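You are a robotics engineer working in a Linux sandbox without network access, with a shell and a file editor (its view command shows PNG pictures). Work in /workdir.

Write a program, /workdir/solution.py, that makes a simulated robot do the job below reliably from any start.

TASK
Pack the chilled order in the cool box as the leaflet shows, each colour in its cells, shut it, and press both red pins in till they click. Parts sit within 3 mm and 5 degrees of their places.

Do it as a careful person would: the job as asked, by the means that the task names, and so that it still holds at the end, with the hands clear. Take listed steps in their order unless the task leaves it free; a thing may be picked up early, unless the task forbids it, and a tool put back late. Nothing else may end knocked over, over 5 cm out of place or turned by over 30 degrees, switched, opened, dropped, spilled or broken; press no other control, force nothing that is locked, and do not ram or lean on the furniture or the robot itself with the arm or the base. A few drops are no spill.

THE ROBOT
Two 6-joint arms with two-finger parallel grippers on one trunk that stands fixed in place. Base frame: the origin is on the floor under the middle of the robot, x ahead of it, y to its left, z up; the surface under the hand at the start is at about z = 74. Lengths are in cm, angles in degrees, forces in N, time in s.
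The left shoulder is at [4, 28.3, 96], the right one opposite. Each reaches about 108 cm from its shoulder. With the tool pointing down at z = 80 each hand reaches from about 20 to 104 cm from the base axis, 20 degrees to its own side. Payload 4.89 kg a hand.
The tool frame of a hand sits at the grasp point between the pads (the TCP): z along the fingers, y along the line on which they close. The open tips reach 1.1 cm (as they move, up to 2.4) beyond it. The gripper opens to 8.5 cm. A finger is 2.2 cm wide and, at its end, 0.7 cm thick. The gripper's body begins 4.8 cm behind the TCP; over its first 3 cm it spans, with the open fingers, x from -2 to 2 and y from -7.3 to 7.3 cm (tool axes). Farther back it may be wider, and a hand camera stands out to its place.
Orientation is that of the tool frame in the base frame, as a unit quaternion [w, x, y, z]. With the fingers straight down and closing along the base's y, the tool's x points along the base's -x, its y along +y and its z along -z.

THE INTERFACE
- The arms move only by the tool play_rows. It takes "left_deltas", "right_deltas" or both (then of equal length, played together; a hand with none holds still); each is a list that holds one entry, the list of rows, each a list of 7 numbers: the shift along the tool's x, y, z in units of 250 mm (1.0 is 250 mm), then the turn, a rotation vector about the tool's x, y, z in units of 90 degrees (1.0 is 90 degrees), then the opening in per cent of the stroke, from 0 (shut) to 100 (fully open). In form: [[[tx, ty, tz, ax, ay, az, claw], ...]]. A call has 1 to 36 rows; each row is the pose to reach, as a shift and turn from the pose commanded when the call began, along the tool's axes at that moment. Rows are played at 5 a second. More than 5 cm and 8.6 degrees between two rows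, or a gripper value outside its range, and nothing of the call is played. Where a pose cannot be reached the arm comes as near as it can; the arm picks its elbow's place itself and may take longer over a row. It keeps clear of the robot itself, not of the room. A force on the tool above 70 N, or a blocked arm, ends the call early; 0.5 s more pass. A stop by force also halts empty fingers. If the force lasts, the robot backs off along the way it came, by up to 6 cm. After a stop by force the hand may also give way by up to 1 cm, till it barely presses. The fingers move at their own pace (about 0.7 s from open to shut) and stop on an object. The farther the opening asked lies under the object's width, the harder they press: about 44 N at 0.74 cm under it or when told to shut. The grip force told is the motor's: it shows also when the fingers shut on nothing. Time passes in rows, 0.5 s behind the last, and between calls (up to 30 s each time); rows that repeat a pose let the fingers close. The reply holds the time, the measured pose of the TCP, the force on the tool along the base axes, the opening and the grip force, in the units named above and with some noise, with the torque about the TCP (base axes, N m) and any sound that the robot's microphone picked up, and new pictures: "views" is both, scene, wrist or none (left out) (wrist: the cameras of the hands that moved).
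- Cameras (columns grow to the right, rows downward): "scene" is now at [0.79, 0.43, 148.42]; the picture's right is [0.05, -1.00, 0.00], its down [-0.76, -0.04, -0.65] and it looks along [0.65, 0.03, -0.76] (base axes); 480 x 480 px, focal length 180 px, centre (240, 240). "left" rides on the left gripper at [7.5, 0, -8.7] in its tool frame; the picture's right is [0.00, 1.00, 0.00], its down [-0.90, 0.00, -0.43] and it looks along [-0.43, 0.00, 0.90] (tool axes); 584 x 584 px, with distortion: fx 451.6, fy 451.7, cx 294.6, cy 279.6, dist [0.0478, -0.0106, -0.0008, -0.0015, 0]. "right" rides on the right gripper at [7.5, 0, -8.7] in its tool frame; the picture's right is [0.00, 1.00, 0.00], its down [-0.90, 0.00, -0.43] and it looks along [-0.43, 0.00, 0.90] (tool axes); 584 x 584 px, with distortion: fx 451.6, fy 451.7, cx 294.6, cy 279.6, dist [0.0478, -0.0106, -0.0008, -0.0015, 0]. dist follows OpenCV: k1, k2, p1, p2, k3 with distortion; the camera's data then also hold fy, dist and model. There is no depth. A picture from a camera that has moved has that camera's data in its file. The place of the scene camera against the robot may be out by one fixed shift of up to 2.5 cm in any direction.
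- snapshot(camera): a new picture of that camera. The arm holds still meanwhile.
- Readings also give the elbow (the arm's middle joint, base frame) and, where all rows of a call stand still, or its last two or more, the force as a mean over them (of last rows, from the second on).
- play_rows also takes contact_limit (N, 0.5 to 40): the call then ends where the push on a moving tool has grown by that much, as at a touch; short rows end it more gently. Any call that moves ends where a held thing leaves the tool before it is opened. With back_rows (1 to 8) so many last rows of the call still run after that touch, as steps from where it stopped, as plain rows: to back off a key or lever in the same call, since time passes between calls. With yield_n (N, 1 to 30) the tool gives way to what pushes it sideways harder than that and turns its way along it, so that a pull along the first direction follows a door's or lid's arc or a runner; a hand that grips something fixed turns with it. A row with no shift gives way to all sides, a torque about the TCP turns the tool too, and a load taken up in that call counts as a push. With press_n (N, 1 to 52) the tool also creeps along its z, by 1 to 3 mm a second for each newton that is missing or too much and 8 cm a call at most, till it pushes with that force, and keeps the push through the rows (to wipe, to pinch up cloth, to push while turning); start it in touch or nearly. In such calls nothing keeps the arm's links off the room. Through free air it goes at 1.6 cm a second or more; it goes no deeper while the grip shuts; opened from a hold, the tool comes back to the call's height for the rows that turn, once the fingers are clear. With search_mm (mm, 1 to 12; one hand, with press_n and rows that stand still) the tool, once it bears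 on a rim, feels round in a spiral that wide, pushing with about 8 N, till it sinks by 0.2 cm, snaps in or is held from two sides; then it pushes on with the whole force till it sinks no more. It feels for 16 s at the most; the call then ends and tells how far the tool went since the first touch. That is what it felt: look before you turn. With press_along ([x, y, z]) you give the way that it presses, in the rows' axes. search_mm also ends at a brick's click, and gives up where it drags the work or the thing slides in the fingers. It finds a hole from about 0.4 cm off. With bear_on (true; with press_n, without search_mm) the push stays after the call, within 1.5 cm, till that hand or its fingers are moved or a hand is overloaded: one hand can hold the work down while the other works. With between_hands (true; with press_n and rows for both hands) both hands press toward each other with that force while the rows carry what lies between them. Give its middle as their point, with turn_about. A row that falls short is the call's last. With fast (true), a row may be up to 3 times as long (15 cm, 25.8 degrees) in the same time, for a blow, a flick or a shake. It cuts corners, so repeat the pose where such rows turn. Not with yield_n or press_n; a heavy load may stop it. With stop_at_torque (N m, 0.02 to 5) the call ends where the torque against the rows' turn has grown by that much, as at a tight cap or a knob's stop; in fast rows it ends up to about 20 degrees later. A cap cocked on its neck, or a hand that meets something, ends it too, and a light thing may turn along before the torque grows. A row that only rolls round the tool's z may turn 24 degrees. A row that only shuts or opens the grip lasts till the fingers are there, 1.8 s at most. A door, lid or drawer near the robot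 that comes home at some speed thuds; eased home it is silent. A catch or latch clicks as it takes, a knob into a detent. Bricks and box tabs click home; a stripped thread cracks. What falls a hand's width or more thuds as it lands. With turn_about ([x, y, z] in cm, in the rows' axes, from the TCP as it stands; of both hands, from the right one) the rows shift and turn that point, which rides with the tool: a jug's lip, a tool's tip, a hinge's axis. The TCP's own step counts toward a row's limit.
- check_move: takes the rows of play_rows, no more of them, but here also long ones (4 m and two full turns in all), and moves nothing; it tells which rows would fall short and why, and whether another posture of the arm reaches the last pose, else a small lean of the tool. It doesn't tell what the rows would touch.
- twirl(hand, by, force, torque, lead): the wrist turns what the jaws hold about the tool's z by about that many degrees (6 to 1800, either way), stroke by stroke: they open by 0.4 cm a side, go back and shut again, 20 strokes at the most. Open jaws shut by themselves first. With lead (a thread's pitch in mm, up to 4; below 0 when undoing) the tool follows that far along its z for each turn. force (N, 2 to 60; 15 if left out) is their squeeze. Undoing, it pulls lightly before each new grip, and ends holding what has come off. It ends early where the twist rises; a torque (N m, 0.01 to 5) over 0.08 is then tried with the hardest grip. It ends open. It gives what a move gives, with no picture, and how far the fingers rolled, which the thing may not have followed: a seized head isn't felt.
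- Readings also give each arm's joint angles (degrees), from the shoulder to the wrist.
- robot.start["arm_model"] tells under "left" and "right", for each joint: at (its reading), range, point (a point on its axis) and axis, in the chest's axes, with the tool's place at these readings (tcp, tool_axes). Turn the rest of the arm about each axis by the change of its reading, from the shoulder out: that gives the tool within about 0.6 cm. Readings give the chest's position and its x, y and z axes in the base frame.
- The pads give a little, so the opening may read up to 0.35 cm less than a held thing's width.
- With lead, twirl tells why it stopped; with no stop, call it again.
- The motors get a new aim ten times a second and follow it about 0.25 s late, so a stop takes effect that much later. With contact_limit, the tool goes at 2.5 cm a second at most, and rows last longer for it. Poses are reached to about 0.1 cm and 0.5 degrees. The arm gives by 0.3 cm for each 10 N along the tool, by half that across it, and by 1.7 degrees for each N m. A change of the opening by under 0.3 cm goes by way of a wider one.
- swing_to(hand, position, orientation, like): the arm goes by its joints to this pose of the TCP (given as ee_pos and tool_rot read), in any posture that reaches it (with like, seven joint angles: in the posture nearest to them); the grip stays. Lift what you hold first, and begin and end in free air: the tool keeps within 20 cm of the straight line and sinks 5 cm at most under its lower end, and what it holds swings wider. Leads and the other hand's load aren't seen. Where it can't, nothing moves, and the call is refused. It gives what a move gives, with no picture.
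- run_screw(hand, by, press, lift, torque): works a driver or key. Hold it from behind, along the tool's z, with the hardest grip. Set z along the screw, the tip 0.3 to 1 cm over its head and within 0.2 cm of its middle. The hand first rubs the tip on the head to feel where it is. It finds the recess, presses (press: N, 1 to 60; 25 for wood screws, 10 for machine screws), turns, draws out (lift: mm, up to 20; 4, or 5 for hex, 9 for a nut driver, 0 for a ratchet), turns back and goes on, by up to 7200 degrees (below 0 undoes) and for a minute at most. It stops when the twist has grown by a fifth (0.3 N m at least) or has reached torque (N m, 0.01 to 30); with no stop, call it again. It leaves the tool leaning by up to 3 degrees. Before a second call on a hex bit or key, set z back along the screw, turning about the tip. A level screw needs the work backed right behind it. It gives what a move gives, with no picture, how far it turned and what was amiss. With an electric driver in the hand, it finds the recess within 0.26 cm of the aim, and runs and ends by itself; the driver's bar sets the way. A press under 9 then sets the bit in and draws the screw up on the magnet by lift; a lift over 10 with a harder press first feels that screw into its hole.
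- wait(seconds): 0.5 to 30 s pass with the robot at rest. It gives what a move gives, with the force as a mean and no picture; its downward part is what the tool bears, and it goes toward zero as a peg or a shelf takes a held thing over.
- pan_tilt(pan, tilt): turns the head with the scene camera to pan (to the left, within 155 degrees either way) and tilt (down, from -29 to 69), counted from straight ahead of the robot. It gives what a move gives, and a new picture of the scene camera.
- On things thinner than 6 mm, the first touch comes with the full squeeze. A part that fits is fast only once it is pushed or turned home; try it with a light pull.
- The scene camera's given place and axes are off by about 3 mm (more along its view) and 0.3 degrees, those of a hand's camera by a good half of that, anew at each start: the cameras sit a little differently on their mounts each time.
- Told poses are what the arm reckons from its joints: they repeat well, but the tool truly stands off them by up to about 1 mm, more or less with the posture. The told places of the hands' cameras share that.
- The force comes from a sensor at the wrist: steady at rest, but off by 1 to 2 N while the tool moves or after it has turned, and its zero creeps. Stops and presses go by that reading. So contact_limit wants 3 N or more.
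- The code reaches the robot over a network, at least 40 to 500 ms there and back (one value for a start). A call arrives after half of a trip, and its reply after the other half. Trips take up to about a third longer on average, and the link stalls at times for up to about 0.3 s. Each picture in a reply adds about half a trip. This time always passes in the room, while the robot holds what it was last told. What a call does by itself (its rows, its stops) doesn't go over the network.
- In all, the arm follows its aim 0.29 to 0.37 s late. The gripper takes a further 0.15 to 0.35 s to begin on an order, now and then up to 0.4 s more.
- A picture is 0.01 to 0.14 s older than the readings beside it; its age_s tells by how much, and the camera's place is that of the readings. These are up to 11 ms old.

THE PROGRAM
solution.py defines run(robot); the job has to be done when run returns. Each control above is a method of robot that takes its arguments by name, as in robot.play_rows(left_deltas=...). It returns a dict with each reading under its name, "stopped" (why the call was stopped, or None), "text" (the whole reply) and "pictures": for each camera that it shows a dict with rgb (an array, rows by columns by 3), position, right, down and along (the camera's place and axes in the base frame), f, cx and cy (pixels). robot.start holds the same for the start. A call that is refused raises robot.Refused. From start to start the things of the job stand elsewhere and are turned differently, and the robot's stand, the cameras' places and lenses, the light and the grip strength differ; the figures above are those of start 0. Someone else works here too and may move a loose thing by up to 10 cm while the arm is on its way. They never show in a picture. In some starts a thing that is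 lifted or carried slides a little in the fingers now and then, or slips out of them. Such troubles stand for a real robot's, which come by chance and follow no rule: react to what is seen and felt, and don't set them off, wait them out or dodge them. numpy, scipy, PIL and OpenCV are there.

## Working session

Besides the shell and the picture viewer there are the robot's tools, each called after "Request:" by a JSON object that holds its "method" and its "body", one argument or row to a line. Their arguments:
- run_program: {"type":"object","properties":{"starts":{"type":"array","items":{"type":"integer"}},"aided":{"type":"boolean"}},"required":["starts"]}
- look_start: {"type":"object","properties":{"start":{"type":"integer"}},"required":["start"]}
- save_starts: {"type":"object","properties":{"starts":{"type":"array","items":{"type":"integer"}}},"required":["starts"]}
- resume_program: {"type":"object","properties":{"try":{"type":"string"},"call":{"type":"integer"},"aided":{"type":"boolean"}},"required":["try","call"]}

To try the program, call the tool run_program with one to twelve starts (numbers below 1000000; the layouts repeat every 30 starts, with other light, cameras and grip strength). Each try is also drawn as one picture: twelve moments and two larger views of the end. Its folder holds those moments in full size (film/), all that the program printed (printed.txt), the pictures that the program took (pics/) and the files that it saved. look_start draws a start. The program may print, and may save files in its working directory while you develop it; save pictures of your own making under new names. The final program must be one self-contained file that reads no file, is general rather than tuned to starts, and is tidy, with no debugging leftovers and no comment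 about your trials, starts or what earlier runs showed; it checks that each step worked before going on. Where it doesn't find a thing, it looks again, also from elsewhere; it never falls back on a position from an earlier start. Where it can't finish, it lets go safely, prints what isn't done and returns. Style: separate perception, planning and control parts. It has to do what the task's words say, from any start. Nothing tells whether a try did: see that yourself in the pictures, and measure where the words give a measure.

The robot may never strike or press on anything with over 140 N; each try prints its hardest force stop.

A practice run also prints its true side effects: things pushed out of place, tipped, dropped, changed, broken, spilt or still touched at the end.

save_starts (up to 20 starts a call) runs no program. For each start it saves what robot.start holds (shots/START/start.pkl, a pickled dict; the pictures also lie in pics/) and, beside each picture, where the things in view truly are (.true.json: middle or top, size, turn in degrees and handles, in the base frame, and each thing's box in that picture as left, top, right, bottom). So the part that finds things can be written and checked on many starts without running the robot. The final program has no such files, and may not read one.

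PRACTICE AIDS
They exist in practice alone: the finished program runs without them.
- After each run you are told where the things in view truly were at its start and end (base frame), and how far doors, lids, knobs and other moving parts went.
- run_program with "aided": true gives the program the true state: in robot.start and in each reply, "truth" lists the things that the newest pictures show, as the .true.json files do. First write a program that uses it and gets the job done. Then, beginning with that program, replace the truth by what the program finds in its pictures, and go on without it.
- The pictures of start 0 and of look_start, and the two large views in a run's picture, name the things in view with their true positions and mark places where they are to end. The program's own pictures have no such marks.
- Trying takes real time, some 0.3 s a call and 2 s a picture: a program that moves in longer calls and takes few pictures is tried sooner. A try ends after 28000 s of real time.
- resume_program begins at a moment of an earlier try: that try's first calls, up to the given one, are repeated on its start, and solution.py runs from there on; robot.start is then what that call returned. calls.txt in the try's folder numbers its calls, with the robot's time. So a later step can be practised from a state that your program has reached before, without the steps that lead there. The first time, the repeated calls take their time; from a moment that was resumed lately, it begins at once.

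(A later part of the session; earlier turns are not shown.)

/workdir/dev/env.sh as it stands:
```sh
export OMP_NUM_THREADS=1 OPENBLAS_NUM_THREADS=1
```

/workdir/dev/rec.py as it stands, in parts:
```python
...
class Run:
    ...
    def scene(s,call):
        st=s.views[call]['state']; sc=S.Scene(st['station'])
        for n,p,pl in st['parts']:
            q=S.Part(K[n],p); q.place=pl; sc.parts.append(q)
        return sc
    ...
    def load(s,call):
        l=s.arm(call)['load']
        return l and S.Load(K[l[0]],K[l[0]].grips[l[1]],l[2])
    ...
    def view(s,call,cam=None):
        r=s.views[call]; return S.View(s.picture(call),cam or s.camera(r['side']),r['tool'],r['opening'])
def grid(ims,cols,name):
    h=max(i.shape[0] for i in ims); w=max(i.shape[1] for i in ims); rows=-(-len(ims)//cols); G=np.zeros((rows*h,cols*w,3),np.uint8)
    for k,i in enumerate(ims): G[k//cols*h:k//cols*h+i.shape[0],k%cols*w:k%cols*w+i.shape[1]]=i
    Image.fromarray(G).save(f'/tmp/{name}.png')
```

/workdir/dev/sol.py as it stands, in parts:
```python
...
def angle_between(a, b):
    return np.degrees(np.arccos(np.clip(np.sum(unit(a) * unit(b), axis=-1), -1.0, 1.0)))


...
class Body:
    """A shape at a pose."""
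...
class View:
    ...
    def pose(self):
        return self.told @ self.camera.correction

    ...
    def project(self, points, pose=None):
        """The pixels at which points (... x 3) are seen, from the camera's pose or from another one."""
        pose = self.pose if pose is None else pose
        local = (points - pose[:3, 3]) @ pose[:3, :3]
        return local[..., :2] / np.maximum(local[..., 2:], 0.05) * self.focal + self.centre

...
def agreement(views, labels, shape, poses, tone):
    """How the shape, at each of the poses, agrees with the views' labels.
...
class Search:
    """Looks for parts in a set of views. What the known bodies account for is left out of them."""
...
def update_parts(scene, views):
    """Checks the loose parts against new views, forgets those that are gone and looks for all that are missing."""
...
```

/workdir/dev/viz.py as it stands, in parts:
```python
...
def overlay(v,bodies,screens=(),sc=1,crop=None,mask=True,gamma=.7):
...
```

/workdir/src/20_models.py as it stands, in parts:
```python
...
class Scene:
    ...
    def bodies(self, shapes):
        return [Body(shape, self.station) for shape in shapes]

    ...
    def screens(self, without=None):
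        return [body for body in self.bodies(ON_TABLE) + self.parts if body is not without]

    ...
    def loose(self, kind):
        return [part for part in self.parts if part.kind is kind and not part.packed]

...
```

```bash
cd /workdir && tail -12 runs/013_start13/log.txt | cut -c1-220; echo; sed -n 1,135p runs/013_start3/log.txt | cut -c1-190 | grep -v measure_part | awk 'NR>1' | head -110
```

```text
[382 1257]    measure_part q0.97 d(0.06 -0.04 -0.00|0.0 -0.0 -0.0)
[383 1260]    measure_part q0.96 d(0.01 0.00 -0.02|0.1 0.0 -0.7)
[384 1263]    . r 8 {'contact_limit': 5.0} [ 69.24 -39.67  80.09] F [-0.1 -0.1 -0.2] M [0.01 0.   0.  ] w 3.28 0.0 
[386 1268] place w2.00
[387 1272]    load foot [ 0.02  0.02 -0.06] angle 0.3
[387 1272]    measure_landmark q1.00 d(0.05 0.04 0.00|0.0 0.0 0.0)
[388 1274] insert to [ 79.32 -16.72  87.4 ] from [ 79.29 -16.73  91.5 ]
[389 1279]    . r 22 {'contact_limit': 5.0} [ 79.36 -16.7   87.34] F [0.5 0.  0. ] M [ 0.01 -0.01  0.01] w 2.0 30.6 stopped in row 21 (right hand): TOUCH
[391 1284]    is_seated q1.00 d(0.13 0.04 -0.09|-0.4 -1.3 0.2)
[391 1284] press [79.29 10.88 82.55]
[391 1284] TROUBLE press the right hand has no room
[392 1288] END

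[24 91] pick brown strip left at[-19.01   8.57  77.75] tilt0 grip0 slant0/0 -> 1 [-2.1  0.  76.8]
[28 134]    . l 8 {'contact_limit': 5.0} [65.26 20.65 80.82] F [-0.3  0.3  0.4] M [-0.02 -0.05  0.  ] w 1.58 0.1 
[29 137] DROP brown strip h7.5
[31 141] TROUBLE pick it was let fall
[31 141] recover [-18.91   8.78  88.44]
[34 150] update 3 views 0.2s missing [] gone [] new [('brown strip', array([-18.92,   8.67,  77.73]), 0)]
[34 150] pick brown strip left at[-18.92   8.67  77.73] tilt0 grip0 slant0/0 -> 1 [-2.1  0.  76.8]
[37 160]    . l 8 {'contact_limit': 5.0} [65.32 20.61 80.75] F [ 0.2 -0.3 -0.4] M [ 0.06  0.05 -0.01] w 1.58 0.2 
[39 165] place w0.29
[40 168]    load foot [-0.03  0.   -0.06] angle 0.1
[40 168]    measure_landmark q0.95 d(0.04 0.05 0.02|0.0 0.0 -0.3)
[41 170] thread to [82.21 12.02 82.43]
[43 176]    . l 21 {'contact_limit': 14.0} [81.28 11.96 87.35] F [-0.3 -0.2  1.8] M [-0.06 -0.04  0.02] w 0.29 21.7 stopped in row 18 (left hand): TOUCH
[47 191]    . l 8 {'contact_limit': 5.0} [82.27 12.07 85.54] F [-0.6 -3.1  2.2] M [-0.07 -0.01  0.  ] w 0.29 22.1 
[48 195]    . l 18 {'contact_limit': 11.0} [82.3  12.1  82.35] F [ 0.3 -1.6  0.5] M [ 0.11  0.03 -0.01] w 0.29 21.6 stopped in row 18 (left hand): TOUCH
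[50 200]    is_seated q0.98 d(0.13 0.05 0.03|1.2 -0.3 -0.2)
[50 200] pick brown strip left at[-14.     8.6   77.64] tilt0 grip0 slant0/0 -> 0 [ 2.1  0.  76.8]
[53 207]    . l 7 {'contact_limit': 5.0} [70.34 20.62 80.66] F [-0.2 -0.7 -0.3] M [ 0.1  -0.02  0.01] w 1.58 0.0 
[55 213] place w0.29
[56 215]    . l 8 {} [86.1  12.11 91.95] F [-0.2 -0.7 -0.5] M [ 0.09 -0.02 -0.03] w 0.0 22.0 stopped in row 8 (left hand): the held thing left the tool; the commanded pose is now the measure
[56 215] TROUBLE place the brown strip slipped out of the fingers
[56 215] recover [ 1.86  0.15 92.  ]
[59 225] update 3 views 1.2s missing [] gone [] new [('brown strip', array([-5.75,  6.24, 83.8 ]), 89)]
[59 225] pick brown strip left at[-5.75  6.24 83.8 ] tilt89 grip1 slant1/45 -> None [-39.24 -11.96 105.05]
[62 237]    . l 7 {'contact_limit': 5.0} [78.42 24.31 85.16] F [-0.3 -0.2 -0.1] M [ 0.05 -0.04  0.  ] w 5.65 0.0 
[64 242] hand_over [ 45.   0. 105.]
[66 250]    measure_offered q0.47 d(-0.11 -0.41 -0.19|-0.2 0.5 -2.2)
[68 255]    . r 8 {'contact_limit': 5.0} [ 47.48  -3.06 108.82] F [ 0.4 -0.2 -0.4] M [0.06 0.05 0.02] w 2.99 0.1 
[72 265] place w0.29
[74 275]    load foot [ 0.02 -0.   -0.1 ] angle 0.2
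[74 275]    measure_landmark q0.72 d(0.07 -0.02 -0.00|0.0 0.0 0.1)
[75 278] insert to [65.29 20.44 80.85] from [65.32 20.44 83.82]
[76 281]    . r 17 {'contact_limit': 5.0} [65.26 20.42 81.96] F [-0.6 -0.3  1. ] M [ 0.15 -0.06 -0.01] w 0.29 21.9 stopped in row 12 (right hand): TOUCH
[77 283]    . r 10 {'contact_limit': 11.0} [65.3  20.42 81.95] F [-0.1  0.6  1.7] M [0.03 0.01 0.  ] w 0.29 22.2 stopped in row 6 (right hand): TOUCH
[78 302] {'stopped': None, 't': 301.6, 'the right tool went since the first touch': [-0.14, -0.11, -0.05]}
[78 302]    . r 3 {'press_n': 11.0, 'search_mm': 3.0, 'press_along': [0.0014124223142719676, 0.0014164235106296785, 0.9999979994018212]} [65.16 20.31 80.69] F [4.5 1.3 9.1] M [-0.05 -0.21 -0
[80 307] pick brown strip left at[-19.    8.5  77.7] tilt0 grip0 slant0/0 -> 0 [ 2.1  0.  76.8]
[84 322]    . l 8 {'contact_limit': 5.0} [65.28 20.42 80.8 ] F [0.  0.  0.1] M [0.01 0.02 0.  ] w 1.55 0.0 
[86 327] place w0.29
[87 330]    load foot [-0.01  0.   -0.1 ] angle 0.1
[87 330]    measure_landmark q0.95 d(0.07 0.16 0.05|0.0 0.0 -0.3)
[88 332] thread to [86.43 12.11 82.49]
[90 338]    . l 21 {'contact_limit': 14.0} [87.43 12.06 87.43] F [ 0.1 -0.1  1. ] M [0.08 0.01 0.  ] w 0.29 22.0 stopped in row 19 (left hand): TOUCH
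[94 353]    . l 8 {'contact_limit': 5.0} [86.47 12.06 85.64] F [-0.5  0.3  0.3] M [-0.02 -0.04 -0.01] w 0.29 21.8 
[95 358]    . l 18 {'contact_limit': 11.0} [86.47 12.03 82.42] F [0.5 0.4 0.8] M [-0.02  0.11  0.01] w 0.29 21.9 stopped in row 18 (left hand): TOUCH
[97 362]    is_seated q0.93 d(0.13 0.01 0.03|-0.6 -0.1 -0.5)
[97 362] pick yellow strip left at[-19.07  -7.91  77.64] tilt0 grip0 slant0/0 -> 0 [ 0.   2.1 76.8]
[100 370]    . l 7 {'contact_limit': 5.0} [65.33  4.05 80.79] F [ 0.7 -0.3 -0.2] M [ 0.03  0.11 -0.03] w 1.58 0.1 
[102 375]    . l 11 {} [65.28  4.01 87.26] F [ 0.1 -0.1  0. ] M [ 0.    0.01 -0.01] w 0.0 21.6 stopped in row 8 (left hand): the held thing left the tool; the commanded pose is now the measu
[102 375] TROUBLE pick the yellow strip slipped out of the fingers
[102 375] recover [-18.96  -7.95  87.31]
[106 386] update 3 views 0.2s missing [] gone [] new [('yellow strip', array([-18.87,  -7.93,  77.72]), 0)]
[106 386] pick yellow strip left at[-18.87  -7.93  77.72] tilt0 grip0 slant0/0 -> 0 [ 0.   2.1 76.8]
[109 395]    . l 8 {'contact_limit': 5.0} [65.3   4.07 80.77] F [0.1 0.1 0. ] M [-0.01  0.01  0.01] w 1.58 0.1 
[111 401] place w0.29
[112 405]    load foot [ 0.   -0.02  0.02] angle 0.2
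[112 405]    measure_landmark q0.92 d(0.10 -0.02 0.03|0.0 0.0 -0.4)
[113 407] insert to [84.36 14.06 82.35] from [84.31 14.04 88.81]
[114 414]    . l 31 {'contact_limit': 5.0} [84.37 14.07 82.38] F [-0.4 -0.4  0.8] M [ 0.03 -0.02  0.02] w 0.29 21.7 stopped in row 31 (left hand): TOUCH
[115 416]    . l 5 {'contact_limit': 11.0} [84.37 14.07 82.38] F [0.  0.1 1.1] M [-0.02  0.    0.01] w 0.29 21.6 stopped in row 5 (left hand): TOUCH
[117 420]    is_seated q0.99 d(0.14 -0.02 0.11|-0.2 0.9 -0.3)
[117 420] pick yellow strip left at[-14.06  -7.94  77.58] tilt0 grip0 slant0/0 -> 1 [-0.  -2.1 76.8]
[120 429]    . l 7 {'contact_limit': 5.0} [70.36  3.99 80.69] F [0.3 0.1 0.1] M [-0.01  0.06  0.02] w 1.58 0.1 
[121 431] DROP yellow strip h6.4
[123 435] TROUBLE pick it was let fall
[123 435] recover [-13.91  -7.94  87.16]
[127 446] update 3 views 0.2s missing [] gone [] new [('yellow strip', array([-13.94,  -7.89,  77.76]), 0)]
[127 446] pick yellow strip left at[-13.94  -7.89  77.76] tilt0 grip0 slant0/0 -> 1 [-0.  -2.1 76.8]
[130 456]    . l 7 {'contact_limit': 5.0} [70.34  4.13 80.84] F [ 0.2  0.4 -0.1] M [-0.07  0.02  0.  ] w 1.55 0.0 
[132 461] place w0.29
[133 465]    load foot [ 0.   -0.01 -0.07] angle 0.2
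[133 465]    measure_landmark q0.92 d(0.17 -0.00 0.03|0.0 0.0 -0.3)
[134 467] insert to [84.4   9.86 82.45] from [84.34  9.83 88.91]
[135 469]    . l 31 {'contact_limit': 5.0} [84.39  9.84 88.65] F [-0.7 -0.1  0.3] M [ 0.03  0.02 -0.03] w 0.29 22.0 stopped in row 5 (left hand): TOUCH
[136 471]    . l 30 {'contact_limit': 11.0} [84.35  9.8  88.29] F [-2.8  0.5  0.2] M [-0.06 -0.03  0.01] w 0.29 22.1 stopped in row 7 (left hand): TOUCH
[137 475]    . l 3 {'press_n': 11.0, 'search_mm': 3.0, 'press_along': [0.003999948000675991, -0.005999922001013987, 0.9999740003379955]} [83.9   9.85 87.35] F [-1.2 -0.6 -0.2] M [ 0.07 -0.06
[139 479]    load foot [-0.   -0.01 -0.03] angle 0.0
[139 479]    measure_landmark q0.92 d(0.14 0.01 0.05|0.0 0.0 -0.3)
[140 480] insert to [84.37  9.89 82.5 ] from [84.4   9.84 88.93]
[141 483]    . l 31 {'contact_limit': 5.0} [84.32  9.91 87.99] F [-0.3  0.4 -0.1] M [-0.06  0.07 -0.01] w 0.29 21.8 stopped in row 8 (left hand): TOUCH
[142 486]    . l 27 {'contact_limit': 11.0} [84.16  9.87 87.07] F [-3.5 -0.2  2.2] M [ 0.05 -0.03  0.05] w 0.32 21.6 stopped in row 9 (left hand): TOUCH
[143 503]    . l 3 {'press_n': 11.0, 'search_mm': 3.0, 'press_along': [-1.999996000008001e-06, -0.0019999960000080005, 0.9999980000040002]} [83.75  9.57 86.92] F [12.   5.3  8.2] M [ 0.35 -0
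[145 507]    load foot [-0.   -0.   -0.17] angle 0.0
[145 507]    measure_landmark q0.94 d(0.04 0.07 0.03|0.0 0.0 -0.5)
[146 509] insert to [84.27  9.95 82.65] from [84.28  9.87 89.07]
[147 513]    . l 31 {'contact_limit': 5.0} [84.32  9.97 86.62] F [-0.1  0.2 -0.5] M [-0.03 -0.02 -0.01] w 0.29 22.0 stopped in row 15 (left hand): TOUCH
[148 515]    . l 21 {'contact_limit': 11.0} [84.3  10.01 86.37] F [ 0.2 -0.2  0.9] M [ 0.03 -0.03  0.02] w 0.29 21.6 stopped in row 6 (left hand): TOUCH
[149 526]    . l 3 {'press_n': 11.0, 'search_mm': 3.0, 'press_along': [0.009999660011559608, -2.9998980034678824e-05, 0.9999500016999423]} [84.09 10.09 86.13] F [1.9 0.2 0.1] M [ 0.    0.12 
[150 529] TROUBLE place the yellow strip did not go down into its place
[150 529] recover [-0.23 -1.88 92.14]
[150 529] place w0.29
[151 533]    load foot [-0.   -0.   -0.08] angle 0.1
[151 533]    measure_landmark q0.71 d(0.03 0.01 -0.00|0.0 0.0 0.0)
[152 535] insert to [65.29  3.97 81.1 ] from [65.3   3.99 84.1 ]
[153 537]    . l 17 {'contact_limit': 5.0} [65.29  3.92 83.81] F [-0.3 -0.1  1. ] M [ 0.   -0.09 -0.02] w 0.29 21.8 stopped in row 5 (left hand): TOUCH
[154 539]    . l 16 {'contact_limit': 11.0} [65.3   3.87 83.68] F [ 0.4  0.1 -0.1] M [-0.01  0.05  0.01] w 0.29 22.4 stopped in row 6 (left hand): TOUCH
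[155 543]    . l 3 {'press_n': 11.0, 'search_mm': 3.0, 'press_along': [-0.005661641876144081, 0.002820818037230797, 0.9999799941983174]} [65.29  3.57 82.09] F [ 0.5 -0.6  1.4] M [0.07 0.02 0
[157 548]    load foot [0.01 0.   0.09] angle 0.1
[157 548]    measure_landmark q0.57 d(0.13 0.01 -0.00|0.0 0.0 -0.0)
[158 550] insert to [65.24  3.96 81.01] from [65.15  3.99 84.04]
[159 552]    . l 17 {'contact_limit': 5.0} [65.3   3.92 83.32] F [-0.1 -0.1  0. ] M [0.01 0.   0.  ] w 0.29 22.0 stopped in row 7 (left hand): TOUCH
[160 554]    . l 14 {'contact_limit': 11.0} [65.34  3.92 83.08] F [-0.5 -0.6  0.7] M [ 0.08 -0.06 -0.02] w 0.29 22.3 stopped in row 6 (left hand): TOUCH
[161 561]    . l 3 {'press_n': 11.0, 'search_mm': 3.0, 'press_along': [0.0013984197856422248, 0.00424520292069961, 0.9999900112872455]} [65.2   3.51 81.39] F [-0.5  0.1  1.1] M [-0.06 -0.06 
[166 575] update 3 views 0.1s missing [] gone [] new []
[166 575] pick yellow strip right at[-19.   -8.   77.7] tilt0 grip0 slant15/15 -> 1 [-0.  -2.1 76.8]
[170 590]    . r 7 {'contact_limit': 5.0} [65.27  4.3  80.76] F [ 0.2 -0.1 -0.2] M [0.   0.02 0.  ] w 1.58 0.0 
[172 595] place w0.29
[173 600]    load foot [ 0.    0.01 -0.01] angle 0.1
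[173 600]    measure_landmark q0.96 d(-0.01 -0.00 -0.00|0.0 0.0 0.3)
[174 602] insert to [83.85  9.85 82.31] from [83.87  9.81 89.02]
```

```bash
cd /workdir/dev && . ./env.sh && cat > t_x.py <<'E'
from rec import *; import time
R=Run('013_start3')
for c,T in R.truth.items():
    if 118<c<220: print(c,[(t['centre'],t['tilt'],t.get('turn')) for t in T if 'yellow' in t['name'] and abs(t['centre'][1]-14.1)>.3])
print(R.truth[133][0])
ims=[]
for c in (112,133,139,145,151,173):
    v=R.view(c); l=R.load(c); sc=R.scene(c); ims.append(overlay(v,[S.Body(l.kind.shape,v.tool@l.in_hand)],[],sc=.8,mask=False))
grid(ims,3,'x')
E
python3 t_x.py; sed -n '/^\[174 /,/^\[217 /p' ../runs/013_start3/log.txt | cut -c1-170
```

```text
119 [([70.3, 4.0, 77.7], 0, None)]
125 [([70.3, 4.1, 77.7], 0, None)]
126 [([70.3, 4.1, 77.7], 0, None)]
127 [([70.3, 4.1, 77.7], 0, None)]
128 [([70.3, 4.1, 77.7], 0, None)]
129 [([70.3, 4.1, 77.7], 0, None)]
133 [([84.3, 9.9, 88.7], 0, None)]
139 [([84.5, 9.8, 89.0], 8, None)]
145 [([84.6, 9.9, 89.1], 21, None)]
151 [([65.3, 3.6, 89.4], 26, None)]
157 [([65.3, 3.6, 89.4], 20, None)]
164 [([65.3, 3.5, 77.7], 0, None)]
165 [([65.3, 3.5, 77.7], 0, None)]
166 [([65.3, 3.5, 77.7], 0, None)]
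168 [([65.3, 3.5, 77.7], 0, None)]
169 [([65.3, 3.5, 77.7], 0, None)]
173 [([84.8, 10.0, 88.7], 0, None)]
179 [([85.1, 9.9, 89.4], 27, None)]
185 [([85.1, 9.9, 89.8], 27, None)]
191 [([65.3, 3.1, 90.3], 22, None), ([68.6, 9.7, 84.1], 92, None)]
194 [([50.7, 12.8, 93.3], 18, None), ([60.1, 7.2, 78.3], 90, None)]
199 [([51.1, 13.2, 76.5], 0, None), ([60.1, 7.2, 78.3], 90, None)]
200 [([51.1, 13.2, 76.5], 0, None), ([60.1, 7.2, 78.3], 90, None)]
201 [([51.1, 13.2, 76.5], 0, None), ([60.1, 7.2, 78.3], 90, None)]
202 [([51.1, 13.2, 76.5], 0, None), ([60.1, 7.2, 78.3], 90, None)]
203 [([51.1, 13.2, 76.5], 0, None), ([60.1, 7.2, 78.3], 90, None)]
204 [([51.1, 13.2, 76.5], 0, None), ([60.1, 7.2, 78.3], 90, None)]
205 [([51.1, 13.2, 76.5], 0, None), ([60.1, 7.2, 78.3], 90, None)]
206 [([51.1, 13.2, 76.5], 0, None), ([60.1, 7.2, 78.3], 90, None)]
207 [([51.1, 13.2, 76.5], 0, None), ([60.1, 7.2, 78.3], 90, None)]
208 [([51.1, 13.2, 76.5], 0, None), ([60.1, 7.2, 78.3], 90, None)]
209 [([51.1, 13.2, 76.5], 0, None), ([60.1, 7.2, 78.3], 90, None)]
211 [([51.1, 13.2, 76.5], 0, None), ([60.1, 7.2, 78.3], 90, None)]
212 [([51.1, 13.2, 76.5], 0, None), ([60.2, 7.2, 78.3], 91, None)]
214 [([51.1, 13.2, 76.5], 0, None), ([60.5, 7.3, 78.4], 90, None)]
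215 [([51.1, 13.2, 76.5], 0, None), ([60.5, 7.3, 78.4], 90, None)]
217 [([51.1, 13.2, 76.5], 0, None), ([60.5, 7.3, 78.4], 90, None)]
218 [([51.1, 13.2, 76.5], 0, None), ([60.5, 7.3, 78.4], 90, None)]
219 [([51.1, 13.2, 76.5], 0, None), ([60.5, 7.3, 78.4], 90, None)]
{'name': 'cool box lid', 'centre': [76.3, 41.7, 78.8], 'size': [30.6, 16.7, 7.2], 'yaw': 179.0, 'tilt': 0, 'foot_top_z': [75.2, 82.4]}
[174 602] insert to [83.85  9.85 82.31] from [83.87  9.81 89.02]
[175 605]    . r 32 {'contact_limit': 5.0} [83.76  9.91 87.04] F [-1.4  0.1  1.6] M [-0.08  0.01 -0.04] w 0.29 21.6 stopped in row 12 (right hand): TOUCH
[176 608]    . r 24 {'contact_limit': 11.0} [83.72  9.9  85.96] F [-3.1 -0.5  2.2] M [ 0.03 -0.09  0.  ] w 0.29 22.3 stopped in row 10 (right hand): TOUCH
[177 615]    . r 3 {'press_n': 11.0, 'search_mm': 3.0, 'press_along': [-0.2557584115278153, -0.0014669584594937594, 0.96673961487344]} [83.4   9.62 85.85] F [1.2 2.2 0.8]
[179 620]    load foot [ 0.    0.03 -0.39] angle 0.1
[179 620]    measure_landmark q0.96 d(-0.03 -0.18 -0.01|0.0 0.0 0.3)
[180 622] insert to [83.83  9.64 82.69] from [83.88  9.67 89.17]
[181 626]    . r 31 {'contact_limit': 5.0} [83.81  9.68 86.06] F [-0.9 -0.7  1.3] M [0.09 0.   0.02] w 0.29 21.7 stopped in row 17 (right hand): TOUCH
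[182 628]    . r 19 {'contact_limit': 11.0} [83.79  9.7  86.04] F [-0.4  0.3  1.5] M [-0.02  0.05 -0.01] w 0.29 22.5 stopped in row 6 (right hand): TOUCH
[183 646]    . r 3 {'press_n': 11.0, 'search_mm': 3.0, 'press_along': [-0.25575041720378533, -0.0024982262593558576, 0.96673961487344]} [83.51  9.87 85.79] F [ 3.6 -5.2  
[185 650]    load foot [0.   0.01 0.01] angle 0.0
[185 650]    measure_landmark q0.92 d(-0.02 -0.07 -0.02|0.0 0.0 0.3)
[186 652] insert to [83.85  9.76 82.67] from [83.83  9.7  89.16]
[187 656]    . r 31 {'contact_limit': 5.0} [83.9   9.85 86.22] F [ 0.4 -0.2  0.3] M [0.03 0.06 0.  ] w 0.29 21.3 stopped in row 16 (right hand): TOUCH
[188 659]    . r 19 {'contact_limit': 11.0} [83.83  9.87 85.9 ] F [-0.6 -0.3  1.8] M [-0.02 -0.1   0.01] w 0.29 22.2 stopped in row 7 (right hand): TOUCH
[189 677]    . r 3 {'press_n': 11.0, 'search_mm': 3.0, 'press_along': [-0.26367899947889534, -0.009379885356956748, 0.9645648775403857]} [83.36  9.76 85.67] F [10.3 -6.1 
[190 679] TROUBLE place the yellow strip did not go down into its place
[190 679] recover [-1.26 -1.92 92.26]
[190 679] place w0.29
[191 684]    load foot [-0.01  0.    0.02] angle 0.1
[191 684]    measure_landmark q0.37 d(0.03 -0.12 -0.00|0.0 0.0 -0.0)
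[192 686]    . r 6 {} [65.45  4.36 89.78] F [-1.2 -1.2 -1.2] M [ 0.12 -0.13  0.01] w 0.29 22.2 stopped in row 5 (right hand): the force on the tool passed its limit at 80
[192 686] TROUBLE place the right arm stopped: stopped in row 5 (right hand): the force on the tool passed its limit at 80 N (the readings are from after the stop); the c
[193 688]    . r 4 {} [65.56  4.37 92.94] F [-0.9 -1.  -2.2] M [ 0.07 -0.14  0.02] w 0.29 22.0  stops so far: 1, the hardest at 80 N
[193 688] let_go 
[194 691]    . r 9 {} [51.4  13.46 95.02] F [-1.4  0.  -3.4] M [-0.02 -0.23 -0.04] w 0.29 22.1  stops so far: 1, the hardest at 80 N
[195 696]    . r 22 {'contact_limit': 5.0} [51.42 13.54 84.76] F [0.2 0.  0.7] M [0.   0.03 0.  ] w 0.29 22.2  stops so far: 1, the hardest at 80 N
[196 700]    . r 22 {'contact_limit': 5.0} [51.45 13.48 79.82] F [-0.8 -0.8 -0.3] M [ 0.12 -0.11  0.  ] w 0.29 22.3 stopped in row 12 (right hand): TOUCH stops so far: 1,
[197 702]    . r 3 {} [51.41 13.46 79.89] F [-0.3 -0.7 -0.5] M [ 0.09 -0.06 -0.01] w 1.58 0.0  stops so far: 1, the hardest at 80 N
[198 705]    . r 10 {} [51.35 13.42 88.83] F [-0.4 -0.5 -0.6] M [ 0.08 -0.06 -0.01] w 1.58 0.1  stops so far: 1, the hardest at 80 N
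[199 708]    . r 8 {} [71.7   3.52 99.85] F [-0.8  1.6 -1.7] M [-0.21 -0.17 -0.13] w 8.53 0.1  stops so far: 1, the hardest at 80 N
[200 711]    . r 11 {} [83.   -2.93 99.78] F [-0.1  1.4  2.4] M [-0.34 -0.03  0.  ] w 8.53 0.1  stops so far: 1, the hardest at 80 N
[201 714]    . r 9 {} [ 71.21 -10.51  89.94] F [-0.7  3.8  0. ] M [-0.43 -0.08 -0.33] w 8.53 0.0  stops so far: 1, the hardest at 80 N
[201 714] update 3 views 0.7s missing ['yellow strip'] gone [] new []
[202 718]    . r 12 {} [ 48.26  -1.02 106.58] F [ 0.1 -0.3  2.1] M [0.06 0.01 0.03] w 8.53 0.1  stops so far: 1, the hardest at 80 N
[203 721]    . r 8 {} [ 48.27 -21.12 106.51] F [ 0.7 -0.2  2.8] M [0.03 0.09 0.01] w 8.53 0.0  stops so far: 1, the hardest at 80 N
[204 724]    . r 5 {} [ 48.24 -30.04 106.33] F [ 0.8 -2.   1.6] M [ 0.38  0.13 -0.01] w 8.53 0.1  stops so far: 1, the hardest at 80 N
[205 727]    . r 8 {} [ 70.25 -35.63 106.91] F [ 0.7 -1.2  1.7] M [0.24 0.11 0.02] w 8.53 0.0  stops so far: 1, the hardest at 80 N
[206 730]    . r 8 {} [ 90.39 -31.5  106.29] F [ 0.9 -1.7  2.4] M [0.35 0.2  0.06] w 8.53 0.0  stops so far: 1, the hardest at 80 N
[207 733]    . r 11 {} [ 90.68 -25.89 105.21] F [-0.7  0.5  1.3] M [-0.13 -0.11 -0.02] w 8.53 0.0  stops so far: 1, the hardest at 80 N
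[208 736]    . r 8 {} [ 70.23 -21.13 106.49] F [0.9 0.  2.8] M [0.02 0.12 0.02] w 8.53 0.1  stops so far: 1, the hardest at 80 N
[209 739]    . r 7 {} [ 70.19  -1.01 106.55] F [-0.1 -0.7  1.7] M [ 0.1  -0.03  0.02] w 8.53 0.0  stops so far: 1, the hardest at 80 N
[209 739] update 11 views 2.4s missing [] gone [] new [('yellow strip', array([-24.3 ,  -4.81,  78.33]), 90)]
[209 739] pick yellow strip left at[-24.3   -4.81  78.33] tilt90 grip0 slant61/45 -> None [-14.   -8.   75.2]
[210 747]    . r 13 {} [ 37.32 -28.69 112.57] F [-1.1 -0.7 -3. ] M [ 0.1  -0.15 -0.04] w 8.53 0.1  stops so far: 1, the hardest at 80 N
[211 752]    . l 19 {} [62.63 10.05 88.99] F [-1.3  4.2 14.1] M [ 1.42 -1.26  0.64] w 1.66 0.1  stops so far: 1, the hardest at 80 N
[211 752]    measure_part q0.49 d(0.12 -0.00 -0.03|0.4 -0.7 -0.7)
[212 755]    . l 6 {} [62.85 10.04 83.66] F [-3.8  4.  18.5] M [ 1.33 -1.25  0.63] w 1.12 0.1 stopped in row 6 (left hand): the force on the tool passed its limit at 70 N
[212 755] TROUBLE pick the left arm stopped: stopped in row 6 (left hand): the force on the tool passed its limit at 70 N (the readings are from after the stop); the comm
[212 755] recover [-21.39  -1.92  83.71]
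[213 758]    . l 7 {} [62.78 10.05 89.86] F [-1.3  4.2 13. ] M [ 1.31 -1.17  0.62] w 1.58 0.1  stops so far: 2, the hardest at 80 N
[214 761]    . l 9 {} [ 61.89  15.76 102.44] F [-1.7  3.3 13.2] M [ 0.38 -0.3   0.27] w 8.53 0.1  stops so far: 2, the hardest at 80 N
[215 764]    . l 8 {} [67.28 -2.24 99.61] F [-3.7  4.4 14.7] M [-1.01 -0.78  0.01] w 8.53 0.0  stops so far: 2, the hardest at 80 N
[216 769]    . l 19 {} [71.79  6.53 99.26] F [-0.5  0.9  4.7] M [-0.14 -0.34  0.09] w 8.53 0.0  stops so far: 2, the hardest at 80 N
[217 774]    . l 19 {} [75.1  14.47 99.82] F [ 1.7 -1.3 -3. ] M [ 0.04  0.37 -0.06] w 8.53 0.1  stops so far: 2, the hardest at 80 N
```

View /tmp/x.png

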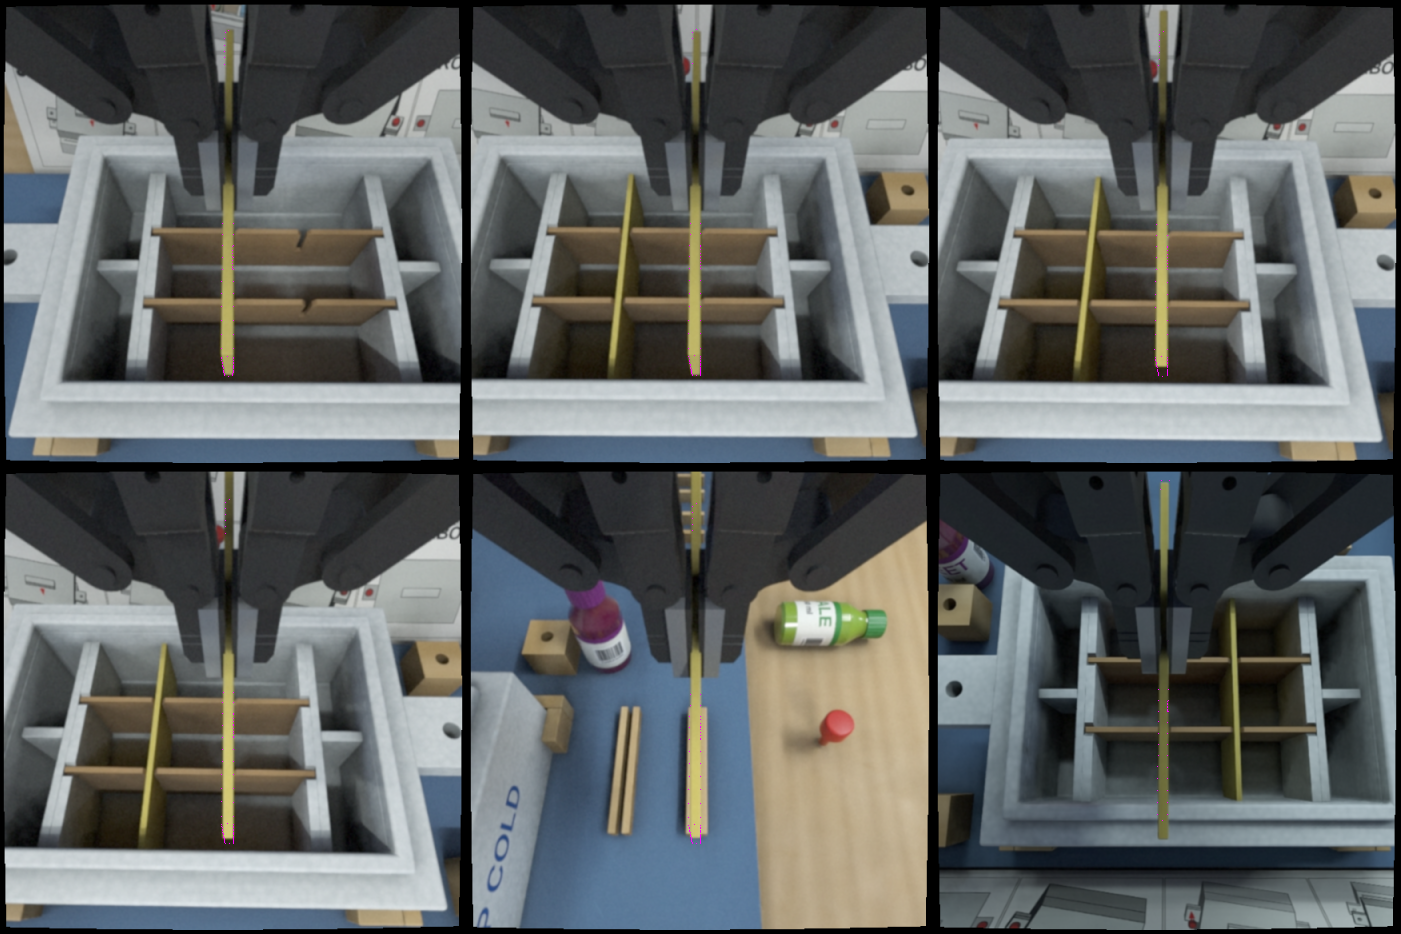

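```bash
cd /workdir/dev && . ./env.sh && cat > t_x.py <<'E'
from rec import *; import time
R=Run('013_start3')
ims=[]
for c in (209,211,214,516,517,524):
    v=R.view(c); sc=R.scene(c); ims.append(overlay(v,[p for p in sc.parts if not p.packed],sc.screens(),sc=.75,mask=False))
grid(ims,3,'x')
for c in (516,517,522,524): print([(t['centre'],t['tilt']) for t in R.truth[c] if 'pin' in t['name']], [(p.middle,p.tilt) for p in R.scene(c).loose(S.PIN)])
E
python3 t_x.py; sed -n '/^\[514 /,/^\[546 /p' ../runs/013_start3/log.txt | cut -c1-170
```

```text
[] [(array([ 70.74, -21.18,  77.2 ]), np.float64(0.024909324024525753)), (array([55.44,  1.41, 75.98]), np.float64(0.005655214251432388))]
[] [(array([ 70.74, -21.18,  77.2 ]), np.float64(0.024909324024525753)), (array([55.65,  1.4 , 75.97]), np.float64(0.06931797103434245))]
[] [(array([ 70.74, -21.18,  77.2 ]), np.float64(0.024909324024525753)), (array([55.65,  1.38, 75.93]), np.float64(0.1351578670992799))]
[] [(array([ 70.74, -21.18,  77.2 ]), np.float64(0.024909324024525753)), (array([55.68,  1.37, 75.92]), np.float64(0.1924134303839218))]
[514 1771]    . l 3 {} [84.24 11.94 90.64] F [ 0.3 -0.1  0. ] M [ 0.03  0.05 -0.01] w 2.99 0.0  stops so far: 2, the hardest at 80 N
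[515 1773]    . l 5 {} [84.25 11.93 95.21] F [-0.1  0.4 -0.3] M [-0.04 -0.01 -0.02] w 2.99 0.0  stops so far: 2, the hardest at 80 N
[515 1773]    is_seated q0.93 d(0.02 0.05 0.10|-0.2 -0.0 -0.2)
[515 1773] pick pin left at[-28.8  -10.55  76.03] tilt0 grip0 slant0/0 -> 1 [ 0.   13.8  82.55]
[516 1779]    . l 11 {} [55.46  1.33 88.83] F [-0.5  1.   4.1] M [-0.03 -0.12  0.04] w 3.28 0.1  stops so far: 2, the hardest at 80 N
[516 1779]    measure_part q0.92 d(0.21 -0.00 -0.01|-0.0 -0.1 0.3)
[517 1781]    . l 6 {} [55.64  1.29 81.8 ] F [-1.2  0.8  4.4] M [-0.04 -0.2   0.05] w 3.28 0.0  stops so far: 2, the hardest at 80 N
[517 1781]    measure_part q0.92 d(-0.01 -0.03 -0.03|0.1 -0.1 0.1)
[518 1784]    . l 8 {'contact_limit': 5.0} [55.6   1.41 80.05] F [-0.7 -0.1  1.5] M [ 0.08 -0.06  0.04] w 3.28 0.0 stopped in row 7 (left hand): TOUCH stops so far: 2, th
[518 1784] TROUBLE pick the fingers met something on the way to the pin
[518 1784] recover [-28.64 -10.55  80.1 ]
[519 1787]    . l 10 {} [55.73  1.52 89.04] F [-0.4 -0.3 -0.5] M [ 0.05 -0.09 -0.03] w 3.31 0.1  stops so far: 2, the hardest at 80 N
[520 1789]    . l 6 {} [ 52.36   3.33 102.75] F [ 0.3  0.4 -0.9] M [-0.04  0.06 -0.04] w 8.53 0.1  stops so far: 2, the hardest at 80 N
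[521 1793]    . l 10 {} [38.78 -1.6  97.11] F [-0.7  0.9  2.7] M [-0.08  0.18 -0.1 ] w 8.53 0.1  stops so far: 2, the hardest at 80 N
[522 1796]    . l 11 {} [ 52.62  -6.69 101.71] F [-2.4  2.3  7. ] M [-0.37 -0.32 -0.03] w 8.53 0.2  stops so far: 2, the hardest at 80 N
[522 1796] update 3 views 0.1s missing [] gone [] new []
[522 1796] pick pin left at[-28.6  -10.58  75.98] tilt0 grip0 slant0/0 -> 1 [ 0.   13.8  82.55]
[523 1804]    . l 16 {} [55.67  1.33 88.73] F [ 0.4  0.2 -0.7] M [-0.03  0.05 -0.01] w 3.35 0.1  stops so far: 2, the hardest at 80 N
[523 1804]    measure_part q0.94 d(0.03 -0.00 -0.01|-0.0 -0.1 0.4)
[524 1806]    . l 6 {} [55.67  1.33 81.73] F [ 0.3  0.  -0.4] M [ 0.02  0.05 -0.02] w 3.35 0.0  stops so far: 2, the hardest at 80 N
[524 1806]    measure_part q0.93 d(0.01 -0.00 -0.03|0.1 -0.1 0.2)
[525 1809]    . l 8 {'contact_limit': 5.0} [55.67  1.4  80.06] F [0.1 0.  1.4] M [0.02 0.07 0.02] w 3.35 0.1 stopped in row 7 (left hand): TOUCH stops so far: 2, the hard
[525 1809] TROUBLE pick the fingers met something on the way to the pin
[525 1809] recover [-28.57 -10.56  80.11]
[526 1812]    . l 10 {} [55.66  1.42 89.09] F [-0.1  0.2 -1. ] M [-0.02 -0.02 -0.03] w 3.35 0.1  stops so far: 2, the hardest at 80 N
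[527 1814]    . l 6 {} [ 52.37   3.44 102.74] F [-0.3  0.2 -0.1] M [-0.02 -0.05 -0.01] w 8.53 0.0  stops so far: 2, the hardest at 80 N
[528 1818]    . l 10 {} [49.71 17.47 97.16] F [ 1.1 -1.5 -3.5] M [-0.13  0.12 -0.04] w 8.53 0.0  stops so far: 2, the hardest at 80 N
[529 1820]    . l 9 {} [62.15 12.63 99.65] F [ 1.5 -2.  -6.4] M [-0.13  0.43 -0.14] w 8.53 0.1  stops so far: 2, the hardest at 80 N
[529 1820] update 3 views 0.1s missing [] gone [] new []
[529 1820] pick pin right at[-28.55 -10.59  75.94] tilt0 grip0 slant8/8 -> 0 [ -0.   -13.8   82.55]
[530 1829]    . l 20 {} [ 44.51  43.12 112.23] F [-1.1  1.   3.5] M [-0.09 -0.2   0.05] w 8.53 0.0  stops so far: 2, the hardest at 80 N
[531 1833]    . r 14 {} [55.46  1.26 88.64] F [ 0.  -1.2 -0.2] M [ 0.19 -0.01  0.04] w 3.35 0.1  stops so far: 2, the hardest at 80 N
[531 1833]    measure_part q0.90 d(-0.09 -0.05 -0.01|-0.0 0.0 0.1)
[532 1835]    . r 6 {} [55.47  1.17 81.64] F [ 0.2 -1.3 -0.1] M [0.21 0.04 0.04] w 3.35 0.1  stops so far: 2, the hardest at 80 N
[532 1835]    measure_part q0.91 d(0.03 -0.00 0.04|-0.2 -0.0 -0.3)
[533 1838]    . r 7 {'contact_limit': 5.0} [55.42  1.28 78.69] F [ 0.3 -0.2  0.6] M [0.02 0.04 0.  ] w 3.35 0.1  stops so far: 2, the hardest at 80 N
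[534 1840]    . r 3 {} [55.42  1.28 78.69] F [-0.1 -0.1  0.6] M [ 0.   -0.01 -0.01] w 1.94 26.2  stops so far: 2, the hardest at 80 N
[535 1844]    . r 12 {} [55.43  1.14 90.82] F [-0.1  0.1  0.1] M [-0.02 -0.01 -0.02] w 1.94 26.5  stops so far: 2, the hardest at 80 N
[535 1844] place w1.94
[536 1847]    . r 13 {} [84.2  -2.16 91.41] F [ 0.2 -0.4  2.8] M [0.01 0.03 0.03] w 1.94 26.6  stops so far: 2, the hardest at 80 N
[536 1847]    load foot [-0.05 -0.05  0.05] angle 1.1
[536 1847]    measure_landmark q1.00 d(-0.02 -0.09 -0.00|0.0 0.0 0.0)
[537 1849]    . r 3 {} [84.15 -2.15 91.31] F [0.4 0.2 3.3] M [-0.09  0.06  0.03] w 1.94 26.6  stops so far: 2, the hardest at 80 N
[537 1849] insert to [84.16 -2.15 87.22] from [84.15 -2.15 91.31]
[538 1854]    . r 21 {'contact_limit': 5.0} [84.16 -2.12 87.1 ] F [ 0.3 -0.1 -1.1] M [0.06 0.   0.  ] w 1.94 26.3 stopped in row 21 (right hand): TOUCH stops so far: 2, t
[539 1856]    . r 3 {} [84.17 -2.22 87.19] F [ 0.2 -0.4 -0.6] M [0.06 0.02 0.  ] w 2.63 0.1  stops so far: 2, the hardest at 80 N
[540 1858]    . r 5 {} [84.18 -2.01 91.34] F [ 0.5 -0.5  0.2] M [ 0.08  0.06 -0.01] w 2.63 0.1  stops so far: 2, the hardest at 80 N
[540 1858]    is_seated q1.00 d(0.02 -0.03 -0.14|-0.1 -1.0 0.2)
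[540 1858] pick pin left at[-13.5  -33.14  77.25] tilt0 grip0 slant7/8 -> 1 [ 0.   13.8  82.55]
[541 1865]    . r 17 {} [ 37.1  -28.54 112.25] F [-0.4 -0.8 -4.9] M [ 0.14 -0.04 -0.04] w 8.53 0.0  stops so far: 2, the hardest at 80 N
[542 1870]    . l 23 {} [ 70.36 -21.12  88.87] F [-0.1  0.3  0.1] M [-0.05  0.01 -0.01] w 3.31 0.1  stops so far: 2, the hardest at 80 N
[542 1870]    measure_part q1.00 d(0.20 0.08 -0.01|-0.0 -0.0 0.4)
[543 1873]    . l 5 {} [ 70.81 -21.    82.94] F [ 0.  -0.2  0.6] M [0.03 0.02 0.  ] w 3.31 0.0  stops so far: 2, the hardest at 80 N
[543 1873]    measure_part q0.97 d(0.02 -0.01 -0.01|-0.0 0.0 0.9)
[544 1876]    . l 7 {'contact_limit': 5.0} [ 70.74 -21.02  80.06] F [-0.1 -0.2  0.1] M [ 0.02 -0.02  0.02] w 3.31 0.0  stops so far: 2, the hardest at 80 N
[545 1878]    . l 3 {} [ 70.73 -21.01  80.06] F [ 0.  -0.3 -0.1] M [ 0.03 -0.01  0.02] w 2.02 26.6  stops so far: 2, the hardest at 80 N
[545 1878] DROP pin h4.0
[546 1879]    . l 3 {} [ 70.8 -21.   83. ] F [ 0.  -0.6 -0.5] M [0.07 0.   0.  ] w 2.02 26.8  stops so far: 2, the hardest at 80 N
```

View /tmp/x.png

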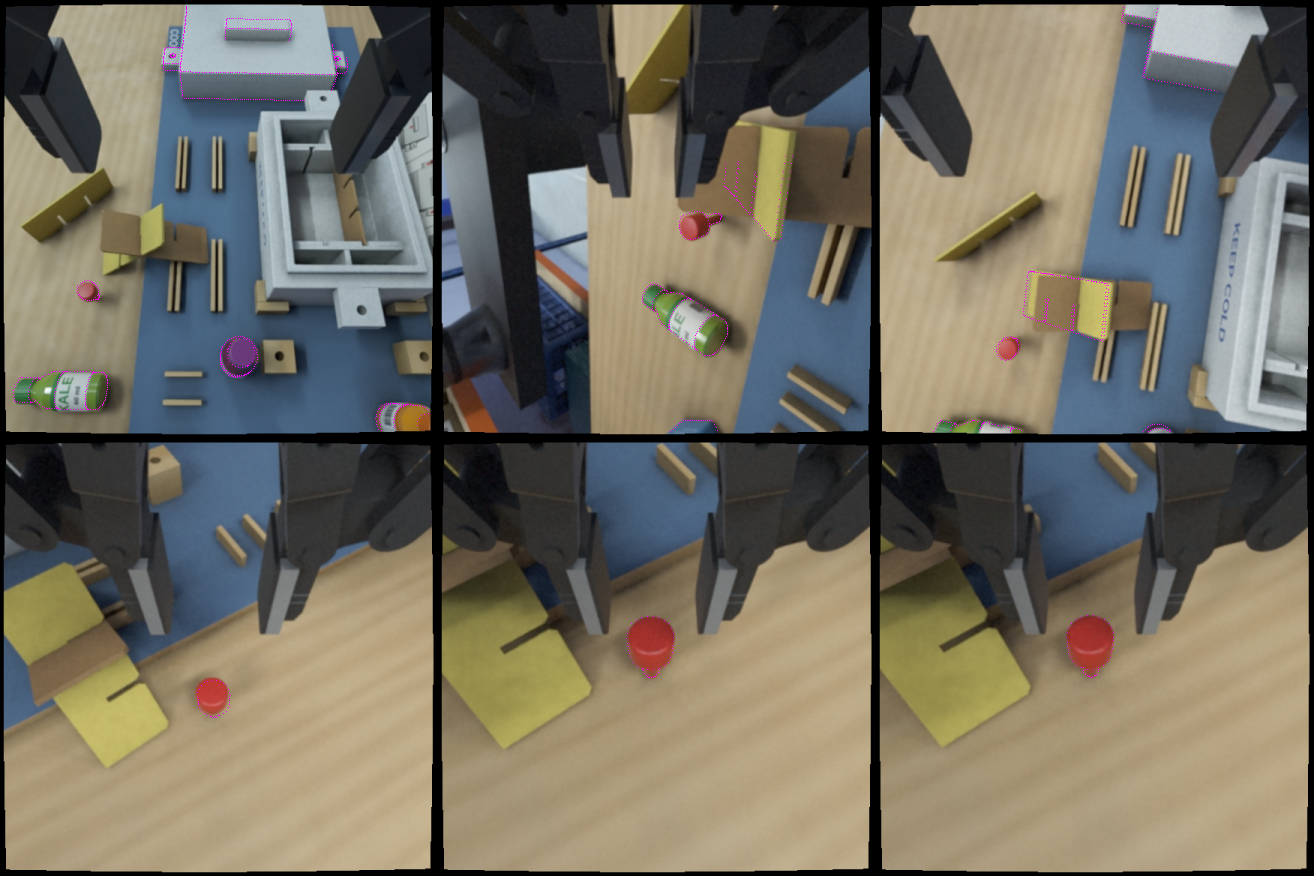

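```bash
cd /workdir/dev && . ./env.sh && cat > t_x.py <<'E'
from rec import *; import time
R=Run('013_start14')
V=[R.view(c) for c in (74,75,76)]; sc=R.scene(74)
c=[p for p in sc.loose(S.CARROT) if p.tilt>45][0]; print(c.middle)
se=S.Search(sc,V,sc.bodies(S.ON_TABLE))
for v,l in zip(V,se.labels): print(np.linalg.norm(c.middle-v.eye),S.angle_between(c.middle-v.eye,-S.UP),v.project(c.middle),S.agreement([v],[l],c.shape,c.pose[None],'orange').ravel())
old=list(sc.parts); S.update_parts(sc,V); new=[p for p in sc.parts if p not in old]
print([(p.kind.name,p.middle) for p in new])
ims=[overlay(v,[p for p in old+new if not p.packed],sc.screens(),sc=.75,mask=False) for v in V]
V=[R.view(c) for c in (153,154,156)]; sc=R.scene(153)
ims+=[overlay(v,[p for p in sc.parts if not p.packed],sc.screens(),sc=.75,mask=False) for v in V]
grid(ims,3,'x')
for c in (141,153,156): print([(t['centre'],t['tilt']) for t in R.truth[c] if 'kale' in t['name']])
E
python3 t_x.py; sed -n '/^\[141 /,/^\[193 /p' ../runs/013_start14/log.txt | grep -E "pick|measure_part|TROU" | cut -c1-170
```

```text
[ 93.09 -37.08  75.8 ]
70.26475039991175 59.55061843373441 [620.07 518.9 ] [0. 0. 0.]
83.95051611287113 72.72866729567511 [327.98 416.54] [-0.03  0.05  0.26]
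76.67042514124704 67.44962390610213 [ 36.48 430.79] [-0.  0.  0.]
[('yellow strip', array([55.22, -0.94, 77.7 ])), ('carrot juice', array([ 91.44, -21.61,  78.37]))]
[([67.0, -20.5, 79.6], 0)]
[([67.0, -20.5, 79.6], 0)]
[([67.0, -20.5, 79.6], 0)]
[141 397] pick ice block right at[ -0.01 -30.72  79.71] tilt0 grip0 slant0/0 -> 3 [-3.23 -8.3  76.8 ]
[142 402]    measure_part q0.94 d(0.06 0.00 0.05|0.0 0.1 0.0)
[143 404]    measure_part q0.90 d(-0.03 -0.01 0.03|0.1 0.0 -0.0)
[152 429] pick kale juice right at[-26.74 -37.13  78.31] tilt0 grip0 slant0/0 -> None [-30.12 -13.97  74.  ]
[153 449]    measure_part q0.39 d(0.02 -0.62 0.01|-0.2 -0.0 -0.1)
[153 449] TROUBLE pick the kale juice is not where it was
[156 457] pick ice block right at[-22.11 -37.1   76.67] tilt96 grip5 slant16/8 -> None [-26.92   1.65  75.05]
[157 467]    measure_part q1.00 d(0.01 0.00 -0.03|-0.8 -1.5 -0.3)
[158 469]    measure_part q0.94 d(-0.01 -0.01 -0.01|0.2 -1.5 0.1)
[166 491] pick ice block right at[-30.12  -1.55  75.05] tilt90 grip3 slant30/60 -> None [-30.12 -17.07  74.  ]
[167 496]    measure_part q0.98 d(-0.02 -0.00 0.02|-0.1 0.2 -0.1)
[168 499]    measure_part q0.90 d(-0.02 -0.04 0.04|-0.1 -0.2 -0.0)
[176 520] pick ice block left at[-30.12 -17.07  78.53] tilt0 grip0 slant0/0 -> 1 [-3.23  8.3  76.8 ]
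[178 528]    measure_part q0.92 d(0.00 0.03 0.02|-0.2 0.0 -0.2)
[179 530]    measure_part q0.75 d(0.03 0.02 -0.01|0.0 -0.1 -0.4)
[188 554] pick temperature logger right at[-18.44 -46.08  78.25] tilt0 grip0 slant7/8 -> 0 [ 0.   0.  76.8]
[190 562]    measure_part q0.96 d(0.03 -0.04 0.07|0.1 0.3 -0.3)
[191 563]    measure_part q0.96 d(-0.03 0.02 0.07|0.0 -0.0 0.3)
```

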